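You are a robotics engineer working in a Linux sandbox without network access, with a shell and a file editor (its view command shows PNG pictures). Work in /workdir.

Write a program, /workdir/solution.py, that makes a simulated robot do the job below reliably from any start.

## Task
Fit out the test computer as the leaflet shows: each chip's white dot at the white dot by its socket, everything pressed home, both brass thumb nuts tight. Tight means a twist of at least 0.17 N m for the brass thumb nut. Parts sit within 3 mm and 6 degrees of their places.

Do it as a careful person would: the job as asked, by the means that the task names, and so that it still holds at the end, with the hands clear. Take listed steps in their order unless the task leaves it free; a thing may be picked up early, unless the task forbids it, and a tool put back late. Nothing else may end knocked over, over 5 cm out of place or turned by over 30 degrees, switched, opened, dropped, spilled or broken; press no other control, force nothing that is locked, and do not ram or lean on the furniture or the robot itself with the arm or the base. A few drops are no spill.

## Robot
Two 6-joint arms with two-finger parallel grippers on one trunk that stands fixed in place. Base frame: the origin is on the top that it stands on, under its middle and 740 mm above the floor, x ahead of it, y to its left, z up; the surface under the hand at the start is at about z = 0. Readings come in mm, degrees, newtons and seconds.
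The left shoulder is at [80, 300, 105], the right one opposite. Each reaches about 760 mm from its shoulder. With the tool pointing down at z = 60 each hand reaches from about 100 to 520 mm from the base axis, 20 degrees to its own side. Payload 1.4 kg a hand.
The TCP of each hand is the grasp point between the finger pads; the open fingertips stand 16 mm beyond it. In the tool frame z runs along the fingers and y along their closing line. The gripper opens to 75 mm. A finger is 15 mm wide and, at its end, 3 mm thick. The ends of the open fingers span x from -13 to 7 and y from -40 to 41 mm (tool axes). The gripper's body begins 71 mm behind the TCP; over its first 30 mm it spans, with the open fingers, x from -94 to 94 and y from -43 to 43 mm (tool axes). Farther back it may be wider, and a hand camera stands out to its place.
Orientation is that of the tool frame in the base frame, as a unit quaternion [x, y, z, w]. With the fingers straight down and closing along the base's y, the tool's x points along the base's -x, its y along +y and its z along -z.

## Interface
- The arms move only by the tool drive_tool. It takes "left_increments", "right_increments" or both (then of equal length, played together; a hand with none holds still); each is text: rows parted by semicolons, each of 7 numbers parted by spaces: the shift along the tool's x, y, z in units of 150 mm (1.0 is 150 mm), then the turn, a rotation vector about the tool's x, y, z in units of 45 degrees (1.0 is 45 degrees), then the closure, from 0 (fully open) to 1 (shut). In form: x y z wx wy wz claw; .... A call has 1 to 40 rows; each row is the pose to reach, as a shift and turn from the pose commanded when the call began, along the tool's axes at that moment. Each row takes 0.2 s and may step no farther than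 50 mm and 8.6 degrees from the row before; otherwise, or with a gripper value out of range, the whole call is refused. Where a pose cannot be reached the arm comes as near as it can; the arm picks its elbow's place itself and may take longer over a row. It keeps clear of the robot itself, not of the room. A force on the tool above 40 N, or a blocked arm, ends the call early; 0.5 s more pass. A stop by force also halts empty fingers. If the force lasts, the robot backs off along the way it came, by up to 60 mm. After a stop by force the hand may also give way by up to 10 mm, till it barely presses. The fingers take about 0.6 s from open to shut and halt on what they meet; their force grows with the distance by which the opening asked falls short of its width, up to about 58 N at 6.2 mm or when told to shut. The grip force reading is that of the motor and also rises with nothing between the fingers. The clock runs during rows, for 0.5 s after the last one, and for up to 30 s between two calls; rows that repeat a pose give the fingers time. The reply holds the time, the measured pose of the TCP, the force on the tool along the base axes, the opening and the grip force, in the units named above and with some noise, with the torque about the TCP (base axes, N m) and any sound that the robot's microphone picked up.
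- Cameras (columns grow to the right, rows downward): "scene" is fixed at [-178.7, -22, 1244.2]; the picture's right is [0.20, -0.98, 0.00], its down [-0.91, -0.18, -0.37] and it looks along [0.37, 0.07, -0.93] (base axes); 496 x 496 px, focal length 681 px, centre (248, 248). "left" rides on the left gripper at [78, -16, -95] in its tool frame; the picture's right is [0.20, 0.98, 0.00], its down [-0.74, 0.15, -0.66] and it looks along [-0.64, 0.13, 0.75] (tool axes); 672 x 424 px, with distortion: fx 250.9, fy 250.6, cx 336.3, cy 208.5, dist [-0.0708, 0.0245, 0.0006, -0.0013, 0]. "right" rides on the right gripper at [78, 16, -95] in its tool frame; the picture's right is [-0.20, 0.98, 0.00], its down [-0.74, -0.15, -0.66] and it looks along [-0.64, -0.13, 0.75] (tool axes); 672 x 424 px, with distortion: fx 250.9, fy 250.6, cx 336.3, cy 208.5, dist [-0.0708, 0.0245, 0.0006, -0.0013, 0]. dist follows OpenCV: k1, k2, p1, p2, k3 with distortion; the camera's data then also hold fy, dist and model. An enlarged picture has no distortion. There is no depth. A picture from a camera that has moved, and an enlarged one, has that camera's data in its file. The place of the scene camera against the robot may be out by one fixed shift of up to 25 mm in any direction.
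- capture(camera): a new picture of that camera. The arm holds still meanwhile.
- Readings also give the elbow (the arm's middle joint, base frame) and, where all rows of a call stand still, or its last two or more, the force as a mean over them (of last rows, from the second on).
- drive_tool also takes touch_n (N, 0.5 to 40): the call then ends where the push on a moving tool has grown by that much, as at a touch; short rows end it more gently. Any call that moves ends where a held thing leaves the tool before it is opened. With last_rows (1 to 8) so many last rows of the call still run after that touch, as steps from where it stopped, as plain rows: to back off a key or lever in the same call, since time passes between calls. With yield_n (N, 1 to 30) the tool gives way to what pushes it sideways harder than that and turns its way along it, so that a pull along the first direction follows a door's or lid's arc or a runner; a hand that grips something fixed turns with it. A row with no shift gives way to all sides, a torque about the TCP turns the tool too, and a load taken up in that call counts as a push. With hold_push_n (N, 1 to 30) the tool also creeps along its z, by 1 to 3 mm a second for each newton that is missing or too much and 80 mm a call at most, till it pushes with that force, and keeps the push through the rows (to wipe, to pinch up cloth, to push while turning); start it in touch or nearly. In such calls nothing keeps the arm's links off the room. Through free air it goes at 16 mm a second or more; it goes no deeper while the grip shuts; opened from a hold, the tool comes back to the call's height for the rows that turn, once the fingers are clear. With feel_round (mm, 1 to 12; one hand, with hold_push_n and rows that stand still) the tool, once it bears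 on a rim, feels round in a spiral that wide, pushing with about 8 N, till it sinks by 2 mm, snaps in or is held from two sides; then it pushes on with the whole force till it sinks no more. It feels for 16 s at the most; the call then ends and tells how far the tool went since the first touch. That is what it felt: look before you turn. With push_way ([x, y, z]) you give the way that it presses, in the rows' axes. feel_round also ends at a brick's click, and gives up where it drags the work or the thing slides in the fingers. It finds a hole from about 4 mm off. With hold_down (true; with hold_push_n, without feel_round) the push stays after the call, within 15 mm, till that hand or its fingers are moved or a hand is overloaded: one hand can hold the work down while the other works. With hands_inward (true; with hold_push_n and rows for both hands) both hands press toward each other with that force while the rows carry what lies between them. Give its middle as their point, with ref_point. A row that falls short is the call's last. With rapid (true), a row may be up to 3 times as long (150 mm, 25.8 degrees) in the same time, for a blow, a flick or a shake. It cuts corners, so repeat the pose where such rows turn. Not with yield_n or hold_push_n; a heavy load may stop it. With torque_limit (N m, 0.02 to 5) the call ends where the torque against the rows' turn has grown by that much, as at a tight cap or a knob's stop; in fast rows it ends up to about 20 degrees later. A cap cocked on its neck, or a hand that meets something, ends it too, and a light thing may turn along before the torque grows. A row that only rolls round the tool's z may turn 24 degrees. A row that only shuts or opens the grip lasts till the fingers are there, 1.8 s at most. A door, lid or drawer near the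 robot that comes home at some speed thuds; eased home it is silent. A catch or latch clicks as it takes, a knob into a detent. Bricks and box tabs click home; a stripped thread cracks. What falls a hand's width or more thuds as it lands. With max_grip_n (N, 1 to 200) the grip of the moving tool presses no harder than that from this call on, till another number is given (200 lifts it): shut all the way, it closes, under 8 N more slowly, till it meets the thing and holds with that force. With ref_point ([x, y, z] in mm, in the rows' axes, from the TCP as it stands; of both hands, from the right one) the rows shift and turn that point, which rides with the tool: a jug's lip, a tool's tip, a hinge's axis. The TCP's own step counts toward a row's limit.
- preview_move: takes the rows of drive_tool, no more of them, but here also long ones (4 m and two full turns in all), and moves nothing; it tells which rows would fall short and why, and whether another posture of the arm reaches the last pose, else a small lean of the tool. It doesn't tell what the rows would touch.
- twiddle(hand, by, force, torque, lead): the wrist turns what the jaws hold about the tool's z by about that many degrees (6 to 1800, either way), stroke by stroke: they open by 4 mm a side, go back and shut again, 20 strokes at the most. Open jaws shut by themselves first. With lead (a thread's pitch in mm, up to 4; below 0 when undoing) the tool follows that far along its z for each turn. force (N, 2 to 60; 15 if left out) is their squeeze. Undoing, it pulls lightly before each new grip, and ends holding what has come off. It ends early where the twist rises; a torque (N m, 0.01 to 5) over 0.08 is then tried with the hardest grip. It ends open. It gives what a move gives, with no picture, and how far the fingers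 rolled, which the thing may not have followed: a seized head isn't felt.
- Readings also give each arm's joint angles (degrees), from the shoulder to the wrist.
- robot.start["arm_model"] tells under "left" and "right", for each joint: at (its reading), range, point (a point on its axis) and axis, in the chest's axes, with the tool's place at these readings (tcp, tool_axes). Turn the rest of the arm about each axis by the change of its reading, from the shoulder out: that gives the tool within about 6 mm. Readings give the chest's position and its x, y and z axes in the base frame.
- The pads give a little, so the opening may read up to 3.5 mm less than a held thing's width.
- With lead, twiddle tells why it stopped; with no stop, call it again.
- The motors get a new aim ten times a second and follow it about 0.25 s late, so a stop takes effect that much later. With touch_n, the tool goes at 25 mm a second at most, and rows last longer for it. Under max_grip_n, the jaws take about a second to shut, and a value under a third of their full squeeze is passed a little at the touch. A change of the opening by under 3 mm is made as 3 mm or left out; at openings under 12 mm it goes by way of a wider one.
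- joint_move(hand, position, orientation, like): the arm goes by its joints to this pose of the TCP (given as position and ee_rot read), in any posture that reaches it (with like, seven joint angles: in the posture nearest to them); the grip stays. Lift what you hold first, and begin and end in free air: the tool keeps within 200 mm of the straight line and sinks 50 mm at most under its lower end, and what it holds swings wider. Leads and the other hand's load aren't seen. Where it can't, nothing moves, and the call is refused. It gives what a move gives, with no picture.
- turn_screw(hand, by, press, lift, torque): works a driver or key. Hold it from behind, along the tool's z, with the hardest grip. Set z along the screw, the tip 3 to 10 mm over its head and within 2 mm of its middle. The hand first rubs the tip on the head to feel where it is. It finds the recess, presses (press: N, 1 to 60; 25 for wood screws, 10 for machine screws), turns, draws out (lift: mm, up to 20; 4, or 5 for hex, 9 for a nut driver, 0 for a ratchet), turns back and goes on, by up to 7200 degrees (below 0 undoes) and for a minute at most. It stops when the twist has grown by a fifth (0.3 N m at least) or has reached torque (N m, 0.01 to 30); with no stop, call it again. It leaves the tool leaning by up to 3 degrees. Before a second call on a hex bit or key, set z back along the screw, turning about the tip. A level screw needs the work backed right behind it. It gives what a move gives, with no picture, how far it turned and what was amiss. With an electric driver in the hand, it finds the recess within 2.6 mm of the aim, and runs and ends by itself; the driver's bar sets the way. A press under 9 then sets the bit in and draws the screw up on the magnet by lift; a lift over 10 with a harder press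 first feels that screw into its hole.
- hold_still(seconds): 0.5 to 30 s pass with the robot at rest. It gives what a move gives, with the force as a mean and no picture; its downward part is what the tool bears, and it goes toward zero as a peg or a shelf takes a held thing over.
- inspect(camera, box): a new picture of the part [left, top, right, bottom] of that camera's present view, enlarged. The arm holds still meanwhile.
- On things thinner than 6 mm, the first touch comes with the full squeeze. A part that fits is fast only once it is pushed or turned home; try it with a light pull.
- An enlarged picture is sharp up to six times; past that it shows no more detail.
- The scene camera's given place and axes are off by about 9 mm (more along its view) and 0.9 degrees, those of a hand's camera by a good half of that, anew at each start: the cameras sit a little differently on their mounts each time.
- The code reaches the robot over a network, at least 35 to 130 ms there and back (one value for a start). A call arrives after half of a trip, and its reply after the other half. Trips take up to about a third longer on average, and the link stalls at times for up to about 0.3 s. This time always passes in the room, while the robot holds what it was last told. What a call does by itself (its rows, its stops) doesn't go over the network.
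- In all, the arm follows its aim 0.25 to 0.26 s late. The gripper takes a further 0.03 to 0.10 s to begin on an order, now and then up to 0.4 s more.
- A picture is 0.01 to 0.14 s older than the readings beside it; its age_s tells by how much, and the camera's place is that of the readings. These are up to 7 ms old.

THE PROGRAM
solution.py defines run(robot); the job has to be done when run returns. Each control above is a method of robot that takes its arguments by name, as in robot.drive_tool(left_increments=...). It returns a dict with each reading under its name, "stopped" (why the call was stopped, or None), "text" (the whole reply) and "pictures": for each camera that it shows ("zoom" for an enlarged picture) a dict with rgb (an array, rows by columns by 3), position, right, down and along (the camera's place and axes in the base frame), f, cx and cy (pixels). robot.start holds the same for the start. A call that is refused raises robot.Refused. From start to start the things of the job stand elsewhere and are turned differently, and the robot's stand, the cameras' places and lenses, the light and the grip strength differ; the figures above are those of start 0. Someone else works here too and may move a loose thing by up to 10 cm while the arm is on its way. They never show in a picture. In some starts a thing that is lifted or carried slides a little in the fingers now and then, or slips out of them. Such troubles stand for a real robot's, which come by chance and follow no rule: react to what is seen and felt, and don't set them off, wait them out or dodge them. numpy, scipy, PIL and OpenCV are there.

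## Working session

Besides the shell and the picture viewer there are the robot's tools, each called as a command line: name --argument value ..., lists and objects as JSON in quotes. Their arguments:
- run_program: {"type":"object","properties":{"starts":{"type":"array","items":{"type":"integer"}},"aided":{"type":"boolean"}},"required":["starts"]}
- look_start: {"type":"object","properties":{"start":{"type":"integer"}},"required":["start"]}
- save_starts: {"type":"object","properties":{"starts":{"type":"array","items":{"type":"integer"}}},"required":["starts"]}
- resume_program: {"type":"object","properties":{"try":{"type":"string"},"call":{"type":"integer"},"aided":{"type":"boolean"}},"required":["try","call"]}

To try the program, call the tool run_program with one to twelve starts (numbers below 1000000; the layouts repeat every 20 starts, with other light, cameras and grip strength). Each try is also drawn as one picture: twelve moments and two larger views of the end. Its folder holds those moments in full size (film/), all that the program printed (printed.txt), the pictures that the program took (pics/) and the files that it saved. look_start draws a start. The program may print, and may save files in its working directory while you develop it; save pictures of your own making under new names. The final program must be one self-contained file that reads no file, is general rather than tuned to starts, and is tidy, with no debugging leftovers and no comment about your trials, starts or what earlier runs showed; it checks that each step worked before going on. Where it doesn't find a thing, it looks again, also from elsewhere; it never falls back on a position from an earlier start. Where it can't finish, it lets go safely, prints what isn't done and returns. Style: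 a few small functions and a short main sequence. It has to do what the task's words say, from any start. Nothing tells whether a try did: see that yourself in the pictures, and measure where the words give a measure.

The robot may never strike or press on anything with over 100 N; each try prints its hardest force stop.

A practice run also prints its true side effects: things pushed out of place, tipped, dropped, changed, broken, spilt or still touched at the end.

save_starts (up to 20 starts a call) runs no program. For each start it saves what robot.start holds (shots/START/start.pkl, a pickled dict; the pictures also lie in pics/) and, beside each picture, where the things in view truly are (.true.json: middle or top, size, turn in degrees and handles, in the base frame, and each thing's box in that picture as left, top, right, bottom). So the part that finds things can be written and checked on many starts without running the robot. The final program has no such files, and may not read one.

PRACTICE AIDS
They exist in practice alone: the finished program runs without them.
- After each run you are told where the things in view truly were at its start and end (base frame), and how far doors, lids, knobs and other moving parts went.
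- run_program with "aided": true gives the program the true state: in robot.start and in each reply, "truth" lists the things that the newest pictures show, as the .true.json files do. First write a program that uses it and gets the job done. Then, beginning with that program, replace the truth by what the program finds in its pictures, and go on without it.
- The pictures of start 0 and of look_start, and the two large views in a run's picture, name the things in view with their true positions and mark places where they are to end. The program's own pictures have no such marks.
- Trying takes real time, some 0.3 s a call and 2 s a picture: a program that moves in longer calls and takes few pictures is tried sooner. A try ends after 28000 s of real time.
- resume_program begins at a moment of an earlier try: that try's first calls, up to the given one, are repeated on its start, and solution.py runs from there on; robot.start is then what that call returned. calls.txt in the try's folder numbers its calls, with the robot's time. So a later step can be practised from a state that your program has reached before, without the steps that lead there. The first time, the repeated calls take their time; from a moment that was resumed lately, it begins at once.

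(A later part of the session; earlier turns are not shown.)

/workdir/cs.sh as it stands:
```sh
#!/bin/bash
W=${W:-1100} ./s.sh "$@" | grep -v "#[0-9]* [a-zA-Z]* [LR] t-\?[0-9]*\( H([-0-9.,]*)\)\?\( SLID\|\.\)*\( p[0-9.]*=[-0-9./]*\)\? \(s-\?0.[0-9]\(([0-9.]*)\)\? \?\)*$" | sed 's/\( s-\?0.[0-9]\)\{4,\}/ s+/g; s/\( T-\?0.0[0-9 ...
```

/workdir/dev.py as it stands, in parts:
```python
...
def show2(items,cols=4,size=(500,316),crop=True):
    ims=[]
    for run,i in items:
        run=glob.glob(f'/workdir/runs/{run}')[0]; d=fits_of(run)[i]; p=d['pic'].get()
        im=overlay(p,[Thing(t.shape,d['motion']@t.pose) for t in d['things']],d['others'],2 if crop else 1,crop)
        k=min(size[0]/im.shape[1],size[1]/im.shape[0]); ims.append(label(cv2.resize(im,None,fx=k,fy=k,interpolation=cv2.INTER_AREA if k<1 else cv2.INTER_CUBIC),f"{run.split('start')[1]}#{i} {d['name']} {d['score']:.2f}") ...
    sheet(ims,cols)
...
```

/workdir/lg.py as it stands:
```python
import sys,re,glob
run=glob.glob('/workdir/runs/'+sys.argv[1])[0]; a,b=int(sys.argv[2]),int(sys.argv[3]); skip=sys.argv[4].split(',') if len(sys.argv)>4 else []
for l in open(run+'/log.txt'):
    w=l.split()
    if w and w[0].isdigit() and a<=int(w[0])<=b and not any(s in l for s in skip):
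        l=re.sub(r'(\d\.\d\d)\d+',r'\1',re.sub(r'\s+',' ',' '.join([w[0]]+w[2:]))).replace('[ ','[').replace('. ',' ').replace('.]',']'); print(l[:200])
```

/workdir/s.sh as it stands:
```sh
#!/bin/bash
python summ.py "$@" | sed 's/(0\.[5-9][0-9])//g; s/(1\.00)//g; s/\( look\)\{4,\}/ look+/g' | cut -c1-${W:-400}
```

```bash
cd /workdir && grep -h "search BOARD" runs/07[0245]_*/log.txt | awk '{split($7,a,"="); if ($6<0.45) print $6,a[2]}' | sort -k2,2n | tr '\n' ';' | cut -c1-1500; echo; for r in runs/07[0245]_*; do n=$(grep "search BOARD" $r/log.txt | awk '{split($7,a,"="); if ($6<0.3 && a[2]>200) print}' | wc -l); [ $n -gt 0 ] && echo $r $n; done; W=1500 ./cs.sh '075_start112' | grep "#6"; W=1500 ./cs.sh '075_start105' | grep "#6"; python lg.py 075_start112 342 560 fit#,held,candidate,score,LOOKOUT,wipe | cut -c1-200
```

```text
0.00 0;0.00 0;0.00 0;0.00 0;0.00 0;0.00 0;0.00 0;0.00 0;0.00 0;0.00 0;0.00 0;0.00 0;0.00 0;0.00 0;0.00 0;0.00 0;0.00 0;0.00 0;0.00 0;0.00 0;0.00 0;0.00 0;0.00 0;0.00 0;0.00 0;0.00 0;0.00 0;0.00 0;0.00 0;0.00 0;0.00 0;0.00 0;0.00 0;0.00 0;0.00 0;0.00 0;0.00 0;0.00 0;0.00 0;0.00 0;0.00 0;0.00 0;0.00 0;0.00 0;0.00 0;0.00 0;0.00 0;0.00 0;0.00 0;0.00 0;0.00 0;0.00 0;0.00 0;0.00 0;0.00 0;0.00 0;0.26 21;0.07 26;0.30 49;0.24 52;0.34 54;0.30 58;0.14 59;0.17 59;0.11 63;0.20 65;0.18 66;0.11 67;0.11 69;0.24 77;0.29 79;0.13 92;0.11 96;0.40 120;0.16 123;0.36 126;0.22 129;0.19 131;0.22 132;0.22 135;0.15 139;0.12 140;0.19 162;0.13 165;0.10 167;0.14 169;0.10 176;0.12 177;0.11 204;0.12 221;0.14 253;0.13 283;0.24 295;0.26 302;0.13 316;0.09 343;0.11 343;0.13 349;0.16 349;0.11 352;0.12 357;0.15 358;0.07 361;0.15 367;0.13 390;0.06 400;0.30 406;0.06 418;0.06 428;0.08 446;0.14 451;0.13 452;0.05 459;0.12 464;0.14 468;0.04 474;0.07 484;0.12 486;0.06 487;0.31 494;0.05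 509;0.08 513;0.06 519;0.18 521;0.08 536;0.18 547;0.08 550;0.08 555;0.07 562;0.13 564;0.13 568;0.09 570;0.11 577;0.12 583;0.12 597;0.13 600;0.13 607;0.14 626;0.09 631;0.14 640;0.14 645;0.03 648;0.15 658;0.12 663;0.11 688;0.12 702;0.12 705;0.12 729;0.12 750;0.17 831;0.18 841;0.18 873;

runs/070_start71 1
runs/075_start114 61
342 #6 fuse L t-0 !!@354 Trouble('the fingers do not get round the fuse') L(DRAG) t-1 !!@360 Lost('the fuse is not where it was') look look L(DRAG) t7 look look L(DRAG) t5 look look L(DRAG) t-4 look look L(DRAG) t6 look look look L(DRAG) t-2 look look look !!@469 Trouble("the fuse can't be brought to its seat") L(DRAG) t-5 look look look L(DRAG) t-3 look+ L(DRAG) t3 look+ L(relay) t-10 L t-0 D(1.8,1.2) H(-1.0,-0.5,6.2) stood-94 H(-0.6,-0.5,0.0) stood-34 H(0.0,-0.0,-2.1) stood2 H(0.6,0.0,4.0).. p20=-0.0/5.5 s0.3
368 #6 fuse L(relay) t-30 D(-0.9,-1.3) D(-0.1,1.3) R t-0 D(1.8,1.8) D(0.2,-0.0) H(-0.7,-0.3,-1.3) stood-88 H(-1.1,-1.9,-5.2) stood-34 !!@441 Trouble('there is no room to stand the fuse up') look look look R t-0 D(1.2,1.3) H(-0.1,-0.3,-4.5) stood-92 H(-0.9,-1.2,-3.5) stood-35 !!@496 Trouble('there is no room to stand the fuse up') look look look L t-0 D(2.0,1.5) D(-0.0,0.7) H(0.2,-0.3,3.6) stood-91 H(1.0,-1.8,4.6) stood-35 H(4.0,-0.4,13.2) stood-13 H(-0.2,0.1,-1.4).. p20=0.2/5.9 s-0.1
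342 seen at seat 0.82 0.48 0.62 [0.24 -0.43 0.43 -0.7 -1.45 -0.94]
342 CHECKPOINT
342 STEP 6 fuse
342 MOVE fuse left True grip 9.40 [407.21 261.78 11.01 -4.03 5.43 -133.61] [-163.7 -251.72] tilt -1.40e-14 [-1 0 16.3]
354 TROUBLE Trouble('the fingers do not get round the fuse')
357 MOVE fuse left False DRAG 4.96 [407.69 259.47 11.01 -4.05 5.4 -133.02] [65.78 23.94] tilt -1.35 [9.51 -0.97 20.6 ]
360 TROUBLE Lost('the fuse is not where it was')
367 FOUND fuse loose [410.6 257.57 6.44 2.62 -1.26 -134.81]
371 CONFIRMED fuse False [399.95 251.14 1.96 4.78 -7.27 45.29]
371 MOVE fuse left False DRAG 4.93 [399.95 251.14 1.96 4.78 -7.27 45.29] [65.78 23.94] tilt 7.04 [11.31 1.14 20.35]
381 dragged [-13.54 -1.02 -10.28 0.31 3.37 -0.54] [-2.2 -1.1 -0.2] [([397.0, 259.0, 9.0], [6.0, 11.0], 136.0, 90), ([239.0, 56.0, 26.0], [17.0, 36.0], 90.0, 0)]
386 FOUND fuse loose [413.22 258.21 7.69 10.6 3.59 -135.43]
390 CONFIRMED fuse False [403.86 251.12 2.9 1.02 -10.41 46.31]
390 MOVE fuse left False DRAG 4.93 [403.86 251.12 2.9 1.02 -10.41 46.31] [53.62 45 ] tilt 4.93 [11.7 -0.16 20.31]
399 dragged [-6.02 1.31 -7.8 0.49 1.75 0.05] [1.3 -0.8 0.5] [([401.0, 263.0, 9.0], [6.0, 11.0], 137.0, 90), ([239.0, 56.0, 26.0], [17.0, 36.0], 90.0, 0)]
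404 FOUND fuse loose [417.23 260.22 7.1 -0.4 -14.93 -136.62]
408 CONFIRMED fuse False [408.19 254.09 2.4 -9.81 -11.74 51.53]
408 MOVE fuse left False DRAG 4.94 [408.19 254.09 2.4 -9.81 -11.74 51.53] [53.62 45 ] tilt -3.62 [10.75 -3.11 20.18]
417 dragged [-9.3 -0.8 -8.77 0.02 2.56 0.2 ] [-3.7 0.2 0 ] [([403.0, 264.0, 9.0], [6.0, 11.0], 136.0, 90), ([239.0, 56.0, 26.0], [17.0, 36.0], 90.0, 0)]
422 FOUND fuse loose [418.5 262.61 5.88 -4.45 2.36 -134.86]
426 CONFIRMED fuse False [408.46 255.72 1.63 4.66 -5.22 43.79]
426 MOVE fuse left False DRAG 4.93 [408.46 255.72 1.63 4.66 -5.22 43.79] [53.62 45 ] tilt 6.12 [10.76 1.36 20.43]
434 dragged [-9.16 -0.18 -8.81 0.28 2.6 0.13] [-1.9 0.5 0.7] [([405.0, 267.0, 9.0], [6.0, 11.0], 134.0, 90), ([239.0, 56.0, 26.0], [17.0, 36.0], 90.0, 0)]
439 FOUND fuse loose [420.65 264.65 6.1 0.29 1.69 -136.77]
443 CONFIRMED fuse False [414.47 257.82 5.75 4.28 -2.25 43.17]
447 CONFIRMED fuse False [421.53 267.15 2.88 -1.03 -2.79 -137.52]
447 MOVE fuse left False DRAG 4.95 [421.53 267.15 2.88 -1.03 -2.79 -137.52] [65.78 23.94] tilt -2.30 [8.04 -0.25 20.67]
456 dragged [-9.43 -0.74 -9.37 0.37 2.55 -0.27] [-2.9 0.2 -0.2] [([412.0, 269.0, 9.0], [6.0, 11.0], 136.0, 90), ([239.0, 56.0, 26.0], [17.0, 36.0], 90.0, 0)]
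461 FOUND fuse loose [427.39 267.26 6.53 0.73 3.45 -134.38]
465 CONFIRMED fuse False [426.95 268.49 5.92 -2.47 2.12 -133.99]
469 CONFIRMED fuse False [428.22 269.07 2.61 -7.02 -3.43 -135.03]
469 TROUBLE Trouble("the fuse can't be brought to its seat")
472 MOVE fuse left False DRAG 4.96 [428.22 269.07 2.61 -7.02 -3.43 -135.03] [53.62 45 ] tilt -4.59 [9.29 -0.6 20.63]
480 dragged [-8.73 -1.19 -7.98 0.23 2.52 0.06] [-1.9 -0.9 -1 ] [([416.0, 274.0, 9.0], [6.0, 11.0], 135.0, 90), ([239.0, 56.0, 26.0], [17.0, 36.0], 90.0, 0)]
485 FOUND fuse loose [423.02 265.5 8.44 12.9 7.18 46.74]
489 CONFIRMED fuse False [426.9 267.03 7.63 11.83 4.38 43.85]
493 CONFIRMED fuse False [432.2 273.97 2.42 -4.5 -2.63 -137.01]
493 MOVE fuse left False DRAG 4.96 [432.2 273.97 2.42 -4.5 -2.63 -137.01] [53.62 45 ] tilt -3.18 [8.73 -0.56 20.66]
501 dragged [-6.1 0.53 -9.64 0.5 1.68 0.14] [-2.4 -0.5 -0.2] [([421.0, 280.0, 9.0], [6.0, 11.0], 132.0, 90), ([239.0, 56.0, 26.0], [17.0, 36.0], 90.0, 0)]
506 FOUND fuse loose [437.12 277.44 6.19 -0.4 2.82 -138.98]
510 CONFIRMED fuse False [431.44 273.85 5.68 -0.7 -3.16 40.52]
513 DROPPED fuse
514 FOUND fuse loose [434.27 281.84 6.45 -3.23 5.92 -138.57]
518 DROPPED fuse
519 FOUND fuse loose [436.33 276.98 7.44 5.45 -10.68 -142.7 ]
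523 CONFIRMED fuse False [437.59 278.61 9.03 17.31 -2.04 -139.01]
523 MOVE fuse left False DRAG 4.97 [437.59 278.61 9.03 17.31 -2.04 -139.01] [35 60.62] tilt 3.15 [4.33 0.91 20.15]
532 dragged [-8.52 -2.08 -8.07 0.03 2.66 0.03] [-2.9 -1.3 0.7] [([424.0, 287.0, 9.0], [6.0, 11.0], 129.0, 90), ([239.0, 56.0, 26.0], [17.0, 36.0], 90.0, 0)]
537 FOUND fuse loose [439.56 283.68 5.56 -5.19 -0.39 -141.42]
541 CONFIRMED fuse False [443.08 286.16 5.44 -4.21 -3.19 -141.52]
544 DROPPED fuse
545 FOUND fuse loose [437.16 287.95 6.83 -2.75 7.78 -140.4 ]
549 DROPPED fuse
550 FOUND fuse loose [442.85 287.09 6.77 -0.72 5.79 -140.24]
554 CONFIRMED fuse False [440.45 283.94 6.87 -0.87 6.23 -143.63]
557 CONFIRMED fuse False [439.77 283.81 5.33 -4.91 -1.56 -141.88]
557 MOVE fuse left False grip 8.24 [439.77 283.81 5.33 -4.91 -1.56 -141.88] [-316.3 -325.39] tilt -10.00 [5.02 -0 17.27]
```

```bash
cd /workdir && python lg.py 075_start112 342 400 held,candidate,LOOKOUT,wipe | cut -c1-150
```

```text
342 fit#227 sight BOARD 0.68 n=802 [-1.5 -0.6 -0.5 -0 -0.1 -0.5] 0.4s
342 fit#228 seated 5
342 seen at seat 0.82 0.48 0.62 [0.24 -0.43 0.43 -0.7 -1.45 -0.94]
342 CHECKPOINT
342 STEP 6 fuse
342 MOVE fuse left True grip 9.40 [407.21 261.78 11.01 -4.03 5.43 -133.61] [-163.7 -251.72] tilt -1.40e-14 [-1 0 16.3]
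345 fit#229 sight fuse 0.85 n=98 [0.5 -2.3 -8.2 -0.4 -0.1 0.6] 0.3s
347 fit#230 sight fuse 0.63 n=128 [1 0.1 -0.7 -0.2 -0.3 1.1] 0.9s
354 fit#231 sight fuse 0.63 n=125 [0.4 -0.5 -0.9 -0.1 -0.3 -0.1] 0.4s
354 TROUBLE Trouble('the fingers do not get round the fuse')
357 MOVE fuse left False DRAG 4.96 [407.69 259.47 11.01 -4.05 5.4 -133.02] [65.78 23.94] tilt -1.35 [9.51 -0.97 20.6 ]
360 fit#232 sight fuse 0.29 n=144 [1.7 3.9 -0.7 -0 -0 -2.7] 0.8s
360 TROUBLE Lost('the fuse is not where it was')
365 fit#233 search BOARD 0.81 n=263 [2.2 2.6 -1.2 0.4 -0.3 0 ] 0.1s
366 fit#234 fit_holder TRAY 0.95 n=189 [-0.1 -3.1 -0.2 -0 0.1 -0.1] 0.1s
367 fit#235 fit_loose LYING_FUSE 0.89 n=83 [-0.2 -0.3 0.7 -0.1 -2.3 -1.5] 0.2s
367 fit#236 fit_loose LYING_FUSE 0.74 n=91 [0.6 0.9 0.7 1.8 -3.1 -1.3] 0.4s
367 score fuse [np.float64(0.89), np.float64(0.74)] [410.6 257.57 6.44 2.62 -1.26 -134.81]
367 FOUND fuse loose [410.6 257.57 6.44 2.62 -1.26 -134.81]
369 fit#237 search BOARD 0.88 n=249 [-0.1 4 -2.5 0.4 -0.2 -0.5] 0.1s
370 fit#238 fit_holder TRAY 0.85 n=738 [-2 -0.2 -0.4 0.2 0.1 0.6] 0.3s
371 fit#239 fit_loose LYING_FUSE 0.46 n=35 [0.2 -0.3 -0.6 1.4 1.1 0.3] 0.1s
371 fit#240 fit_loose LYING_FUSE 0.81 n=48 [-0 1.8 -4.2 7.2 -2.4 -0.2] 0.1s
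371 score fuse [np.float64(0.46), np.float64(0.81)] [399.95 251.14 1.96 4.78 -7.27 45.29]
371 CONFIRMED fuse False [399.95 251.14 1.96 4.78 -7.27 45.29]
371 MOVE fuse left False DRAG 4.93 [399.95 251.14 1.96 4.78 -7.27 45.29] [65.78 23.94] tilt 7.04 [11.31 1.14 20.35]
374 fit#241 sight fuse 0.83 n=50 [3.7 1.8 0.6 -0.1 0.1 0.9] 0.1s
376 fit#242 sight fuse 0.00 n=0 [0 0 0 0 -0 0] 0.1s
381 dragged [-13.54 -1.02 -10.28 0.31 3.37 -0.54] [-2.2 -1.1 -0.2] [([397.0, 259.0, 9.0], [6.0, 11.0], 136.0, 90), ([239.0, 56.0, 26.0], [17.0, 36.0],
384 fit#243 search BOARD 0.73 n=295 [2.6 3.2 -2.2 0.5 -0.3 0.1] 0.7s
385 fit#244 fit_holder TRAY 0.91 n=231 [3.4 0.8 0.1 -0 0.2 -0.5] 0.3s
386 fit#245 fit_loose LYING_FUSE 0.91 n=84 [-0.1 -0.1 1.9 5.9 -6.5 -2.4] 0.1s
386 fit#246 fit_loose LYING_FUSE 0.72 n=93 [0.6 1.2 0.8 1.9 -3.2 -2.5] 0.8s
386 score fuse [np.float64(0.91), np.float64(0.72)] [413.22 258.21 7.69 10.6 3.59 -135.43]
386 FOUND fuse loose [413.22 258.21 7.69 10.6 3.59 -135.43]
388 fit#247 search BOARD 0.89 n=291 [0.7 4.1 -3 0.5 -0.2 -0.4] 0.1s
389 fit#248 fit_holder TRAY 0.85 n=737 [-1.6 -0.5 -0.6 0.1 0.1 0.4] 0.3s
390 fit#249 fit_loose LYING_FUSE 0.00 n=0 [0 0 0 -0 0 0] 0.3s
390 fit#250 fit_loose LYING_FUSE 0.72 n=95 [0.9 1.4 -2.9 -1.1 -2.5 1.6] 0.2s
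390 score fuse [0.0, np.float64(0.72)] [403.86 251.12 2.9 1.02 -10.41 46.31]
390 CONFIRMED fuse False [403.86 251.12 2.9 1.02 -10.41 46.31]
390 MOVE fuse left False DRAG 4.93 [403.86 251.12 2.9 1.02 -10.41 46.31] [53.62 45 ] tilt 4.93 [11.7 -0.16 20.31]
393 fit#251 sight fuse 0.76 n=72 [2.6 1.2 1.5 0 0.1 -2.4] 0.2s
395 fit#252 sight fuse 0.72 n=57 [-0.6 -1.9 -0.7 0.3 0.3 0 ] 0.1s
399 dragged [-6.02 1.31 -7.8 0.49 1.75 0.05] [1.3 -0.8 0.5] [([401.0, 263.0, 9.0], [6.0, 11.0], 137.0, 90), ([239.0, 56.0, 26.0], [17.0, 36.0], 90.0, 
```

```bash
cd /workdir && python -c "
from dev import *
show2([('075_start112',i) for i in (229,230,231,235,239,240,241,249,250)],3,(600,380),crop=False)"; python lg.py 075_start112 0 100 held,candidate,LOOKOUT,wipe | grep -i fuse | cut -c1-150
```

```text
80 fit#54 fit_loose LYING_FUSE 0.51 n=161 [2.3 0.4 -0 -0.2 0.2 -3.1] 1.4s
80 fit#55 fit_loose LYING_FUSE 0.59 n=174 [0.3 1.8 1 0.2 0.2 -3.3] 1.6s
80 score fuse [np.float64(0.51), np.float64(0.59)] [308.49 347.65 0.76 0.37 -0.03 103.35]
80 FOUND fuse loose [309.29 348.55 -0.24 0.37 -0.03 103.35]
84 fit#90 fit_loose LYING_FUSE 0.68 n=179 [-0.5 -0 -1.9 0 0.2 0.3] 1.6s
84 fit#91 fit_loose LYING_FUSE 0.41 n=144 [0.2 -2.5 -1.1 0 -0 -0 ] 1.5s
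84 score fuse [np.float64(0.68), np.float64(0.41)] [308.83 348.51 -2.17 0.58 0.07 103.69]
84 CONFIRMED fuse True [309.18 347.83 -0.17 0.58 0.07 103.69]
86 fit#93 fit_loose LYING_FUSE 0.89 n=91 [-1.2 -0.4 1.7 5 1.7 -0.1] 0.0s
86 fit#94 fit_loose LYING_FUSE 0.74 n=92 [0.3 0.8 -0 2 -2.9 -1.1] 0.6s
86 score fuse [np.float64(0.89), np.float64(0.74)] [409.54 257.51 7.48 0.52 6.66 -133.34]
86 FOUND fuse loose [409.6 257.55 6.98 0.52 6.66 -133.34]
91 fit#99 fit_loose LYING_FUSE 0.79 n=129 [-2.4 0.8 4 -2.3 2.9 -0 ] 0.9s
91 fit#100 fit_loose LYING_FUSE 0.66 n=94 [0.9 1.7 1.2 0.7 -2.2 0.6] 0.7s
91 score fuse [np.float64(0.79), np.float64(0.66)] [407.7 258.69 11.01 -4.03 5.42 -133.46]
91 CONFIRMED fuse False [407.7 258.69 11.01 -4.03 5.42 -133.46]
```

View /workdir/v/a.png

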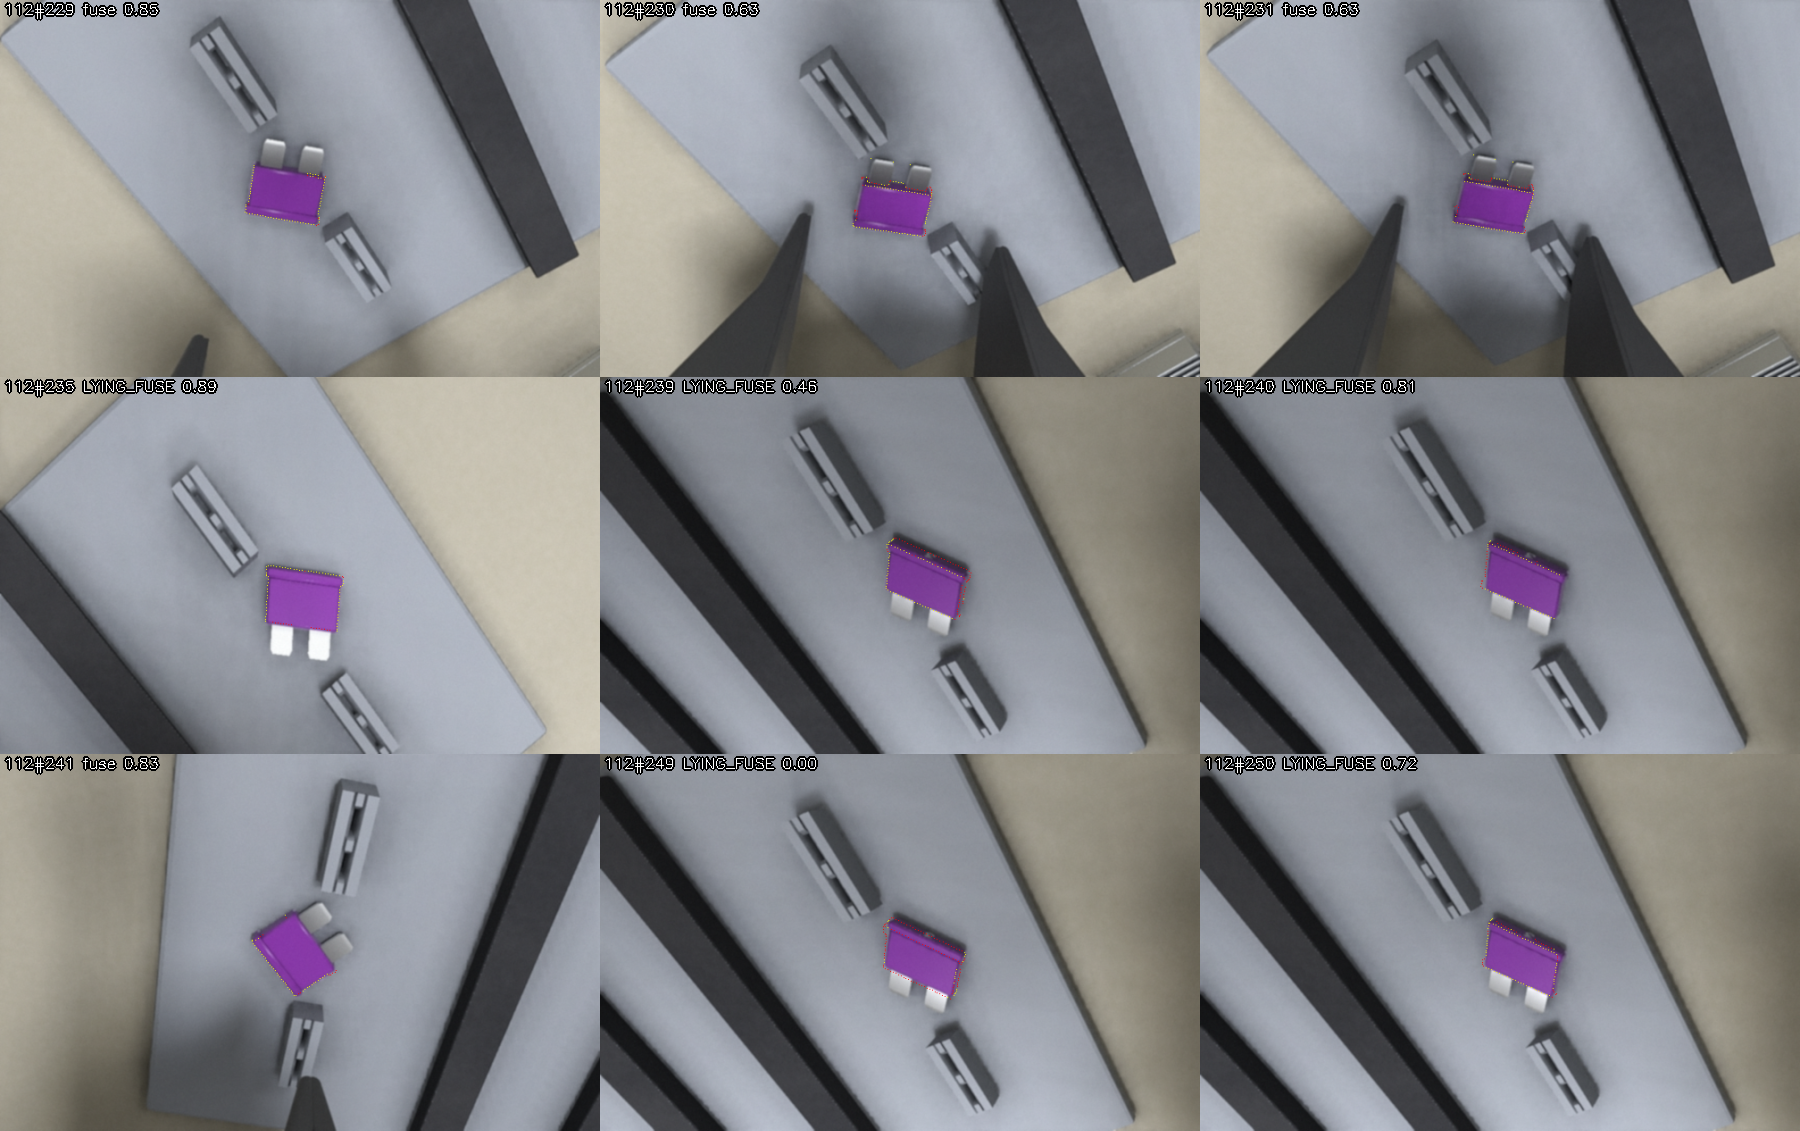

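```bash
cd /workdir && for r in runs/06[69]_* runs/07[0245]_*; do s=${r##*start}; grep "CONFIRMED.*False" $r/log.txt | head -3 | awk -v s=$s -v r=${r:5:3} '{$2="";$3="";$5=""; printf "L%02d %s_%s %s\n", s%20, r, s, $0}'; done | sort -s -k1,1 -k4,4 | cut -c1-110; sed -n '/^def refine/,/^def spot/p' src/c_vision.py
```

```text
L00 066_0 91   clock  False [347.22 225.94 3.28 -6.07 -30.64 157.15]
L00 070_60 93   clock  False [345.81 226.26 3.49 -5.7 -29.4 157.43]
L00 072_80 94   clock  False [345.59 227.16 3.07 -5.65 -31.84 157.67]
L01 066_1 84   fuse  [ 357.91 492. 3.3 -2.41 35.25 -172.31]
L01 066_1 298   fuse  [ 368.56 486.03 2.47 -2.9 -4.17 -176.36]
L01 070_61 74   fuse  [ 359.25 490.65 3.1 -0.08 30.91 -175.45]
L01 070_61 312   fuse  [360.79 483.99 2.35 2.5 3.02 176.14]
L01 072_81 73   fuse  [ 359.13 490.61 3.54 -8.64 41.28 -171.34]
L02 069_42 86   fuse  [371.95 348.8 2.29 1.25 4.1 133.98]
L02 072_82 91   fuse  [370.79 350.44 1.8 -18.47 6.55 133.91]
L06 066_6 336   fuse  [ 312.09 23.96 11.14 -4.62 3.08 -176.2 ]
L06 066_6 420   fuse  [ 321.14 42.45 14.03 -3.29 -2.83 -177.24]
L06 066_6 451   fuse  [316.6 42.66 16.49 1.61 -8.52 179.52]
L07 066_7 85   clock  False [312.06 245.96 12.86 4.46 0.48 153.83]
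L07 069_47 88   clock  False [317.77 245.07 11.29 -0.34 -4.17 154.11]
L07 072_87 123   clock  False [315.34 246.08 10.65 -0. -3.5 154.11]
L07 075_107 90   clock  False [318.17 245.84 11.01 -0.72 -3.87 153.95]
L08 066_28 87   clock  False [321.39 399.51 10.1 -2.01 1.34 104.12]
L08 069_48 96   clock  False [322.93 402.26 6.13 -1.92 -1.4 104.21]
L08 072_88 84   clock  False [323.22 400.78 6.38 -2.57 0.04 103.58]
L08 075_108 84   clock  False [323.08 403.16 6.29 0.67 -2.13 104.66]
L09 066_9 90   fuse  [365.19 166.06 -0.23 4.54 -5.92 18.66]
L09 070_69 91   fuse  [365.91 160.41 0.07 -3.86 -5.83 16.45]
L09 072_89 79   fuse  [365.27 161.02 0.13 6.04 -5.16 18.2 ]
L09 075_109 78   fuse  [365.64 161.01 -0.6 0.34 -5.24 17.42]
L09 075_109 306   fuse  [421.05 159.76 -0.43 -1.68 -5.83 17.74]
L09 075_109 322   fuse  [430.58 145.69 -0.12 3.87 -5.39 4.53]
L10 066_10 97   fuse  [233.51 500.33 1.8 24.02 20.11 -73.66]
L10 069_50 96   fuse  [235.93 499.75 1.3 13.91 11.36 -75.66]
L10 069_50 104   fuse  [232.93 499.58 1.95 17.59 7.83 -74.32]
L10 070_70 66   fuse  [233.91 499.83 4.06 14.27 11.85 -75.57]
L10 072_90 85   fuse  [236.3 499.23 0.67 13.9 11.23 -75.75]
L10 075_110 87   fuse  [234.19 500.02 4.16 14.09 11.63 -75.59]
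L11 066_11 374   fuse  [ 443.85 329.35 0.19 -3.46 5.38 -162.93]
L12 075_112 92   clock  False [310.73 217.07 11.32 -0.45 0.14 -90.28]
L12 069_52 88   fuse  [ 410.61 257.69 5.84 -4.42 2.55 -133.85]
L12 075_112 91   fuse  [ 407.7 258.69 11.01 -4.03 5.42 -133.46]
L12 075_112 371   fuse  [399.95 251.14 1.96 4.78 -7.27 45.29]
L14 066_14 90   clock  False [249.1 464.68 6.17 -0.96 0.07 102.29]
L14 070_74 100   clock  False [248.63 463.83 5.99 0.24 -0.98 101.86]
L14 075_114 82   clock  False [248.06 464.48 5.98 1.58 0.13 102.24]
L14 066_14 89   fuse  [353.78 504.55 5.31 4.33 -1.48 78.23]
L14 066_14 291   fuse  [290.78 339. 14.37 -2.3 -2.24 -38.2 ]
L14 070_74 71   fuse  [353.24 504.16 5.16 5.92 -4.84 77.93]
L14 075_114 81   fuse  [353.39 504.63 5.34 4.58 -3.8 78.43]
L15 066_15 75   fuse  [408.37 594.62 5.21 3.86 -2.33 119.47]
L15 069_55 84   fuse  [405.61 593.31 10.82 4.43 -1.38 119.11]
L15 070_75 70   fuse  [407.48 592.22 9.54 6.99 0.01 118.77]
L15 075_115 84   fuse  [409.63 595. 2.07 1.7 -2.33 119.1 ]
L15 075_115 333   fuse  [412.74 585.88 5.15 6.2 -2.57 118.46]
L16 066_16 74   clamp  False [477.75 41.83 12.11 0.47 -0.68 -90.54]
L16 070_76 87   clamp  False [484.44 40.39 0.48 0.82 -1.05 -90.21]
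L16 066_16 100   fuse  [ 491.66 -3.33 6.52 1.76 -0.88 -111.43]
L16 066_16 134   fuse  [ 491.41 -3.14 8.22 -9.38 0.03 -112.26]
L16 070_76 82   fuse  [ 490.99 -1.7 9.91 -6.42 -1.31 -111.5 ]
L16 070_76 88   fuse  [ 491.65 -1.28 8.53 -1.02 -5.24 -111.55]
def refine(views, things, doubt, frame, step):
    """One descent of a fit, from this step on."""
    prior, reach = np.diag(1 / doubt ** 2), 40
    for stage, span in enumerate((40, 12, 16, 10, 7, 5, 4, 3, 3, 2, 2)):
        if stage and span > reach:
            continue
        motion = frame @ pose(step[:3], step[3:]) @ inv(frame)
        if stage in (0, 1, 7):
            moved, base = [Thing(thing.shape, motion @ thing.pose) for thing in things], inv(motion)
            shown = [(picture, visible_edges(picture, moved, others)) for picture, others in views]
            shown = [(picture, edges) for picture, edges in shown if len(edges.points) >= 12]
            if not shown:
                return Fit(np.eye(4))
        lines = [(carry(motion @ base, edges.points), edges.tangents @ (motion @ base)[:3, :3].T) for _, edges in shown]
        slopes = np.concatenate([leverage(picture, *line, frame, step) for (picture, _), line in zip(shown, lines)])
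        if stage == 0:
            reach = int(np.clip(2.5 * np.percentile(norm(slopes * doubt, axis=1), 80), 4, 40))
        span, change = min(span, reach), np.zeros(6)
        offset, strength, worth = np.hstack([matches(*view, *line, span, stage < 2) for view, line in zip(shown, lines)])
        for _ in range(4):
            miss = offset - slopes @ change
            trust = worth * strength / (1 + (miss / (0.3 * span)) ** 2) ** (1 if span > 3 else 2) / (0.25 * span) ** 2
            weight = slopes.T @ (slopes * trust[:, None])
            change = np.linalg.solve(weight + prior, slopes.T @ (offset * trust) - prior @ step)
        step = step + change
    score = np.average((strength > 0.2) * (abs(miss) < 1.4), weights=worth) - 0.002 * step @ prior @ step
    return Fit(frame @ pose(step[:3], step[3:]) @ inv(frame), score, len(miss), weight)


def fit_views(views, things, doubt, frame=None, tries=1, enough=0.75):
    """The motion that lays things, as one body, over the pictures of all views. A view is a picture and the
    other things that may hide them or show behind them.

    doubt holds how far they may be off, in mm and degrees along the axes of frame (the first one's pose).
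    """
    frame, doubt, fits = things[0].pose if frame is None else frame, np.array(doubt, float), [Fit(np.eye(4))]
    for kick in np.random.default_rng(0).normal(size=(tries, 6)) * (np.arange(tries) > 0)[:, None]:
        fits.append(refine(views, things, doubt, frame, kick * doubt))
        plenty = 0.8 * np.median([found.count for found in fits[1:]]) + 1
        best = max(fits, key=lambda found: found.score * min(found.count / plenty, 1))
        if best.score > enough:
            break
    return best


def fit(picture, things, others, doubt, frame=None, tries=1, enough=0.75):
    return fit_views([(picture, others)], things, doubt, frame, tries, enough)


def likeness(log_colours, paint, spread=0.25):
    """From 0 to 1: how well these colours can be that paint, in light or shade."""
    difference = log_colours - np.log(np.array(paint[:3], np.float32) + DARK)
    return np.exp(-0.5 * ((hue(difference) ** 2).sum(-1) / spread ** 2 + (difference.mean(-1) / (0.7 + paint[3])) ** 2))


def right_colour(picture, part, others):
    """Whether the top of a part's body shows, and looks more like its own paint than like that of a similar part."""
    low, high = part.shape.bounds[0]
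    spots = low + (high - low) * np.random.default_rng(0).uniform((0.1, 0.1, 0.7), (0.9, 0.9, 1), (150, 3))
    pixels = picture.pixels(carry(part.pose, spots))
    shown = (cast(picture, pixels, [part] + others)[2] == 0) & picture.holds(pixels)
    if shown.mean() < 0.6:
        return False
    similar = [part.kind] + [kind for family in (CHIPS, CARDS) if part.kind in family for kind in family]
    paints = np.log(np.array([kind.shape.paints[0, :3] for kind in similar]) + DARK)
    misses = norm(hue(np.median(picture.sample(pixels[None, shown])[0], axis=0) - paints), axis=1)
    return misses[0] < misses.min() + 0.04


def spot(picture, shape, around, span, step, turn=90):
```

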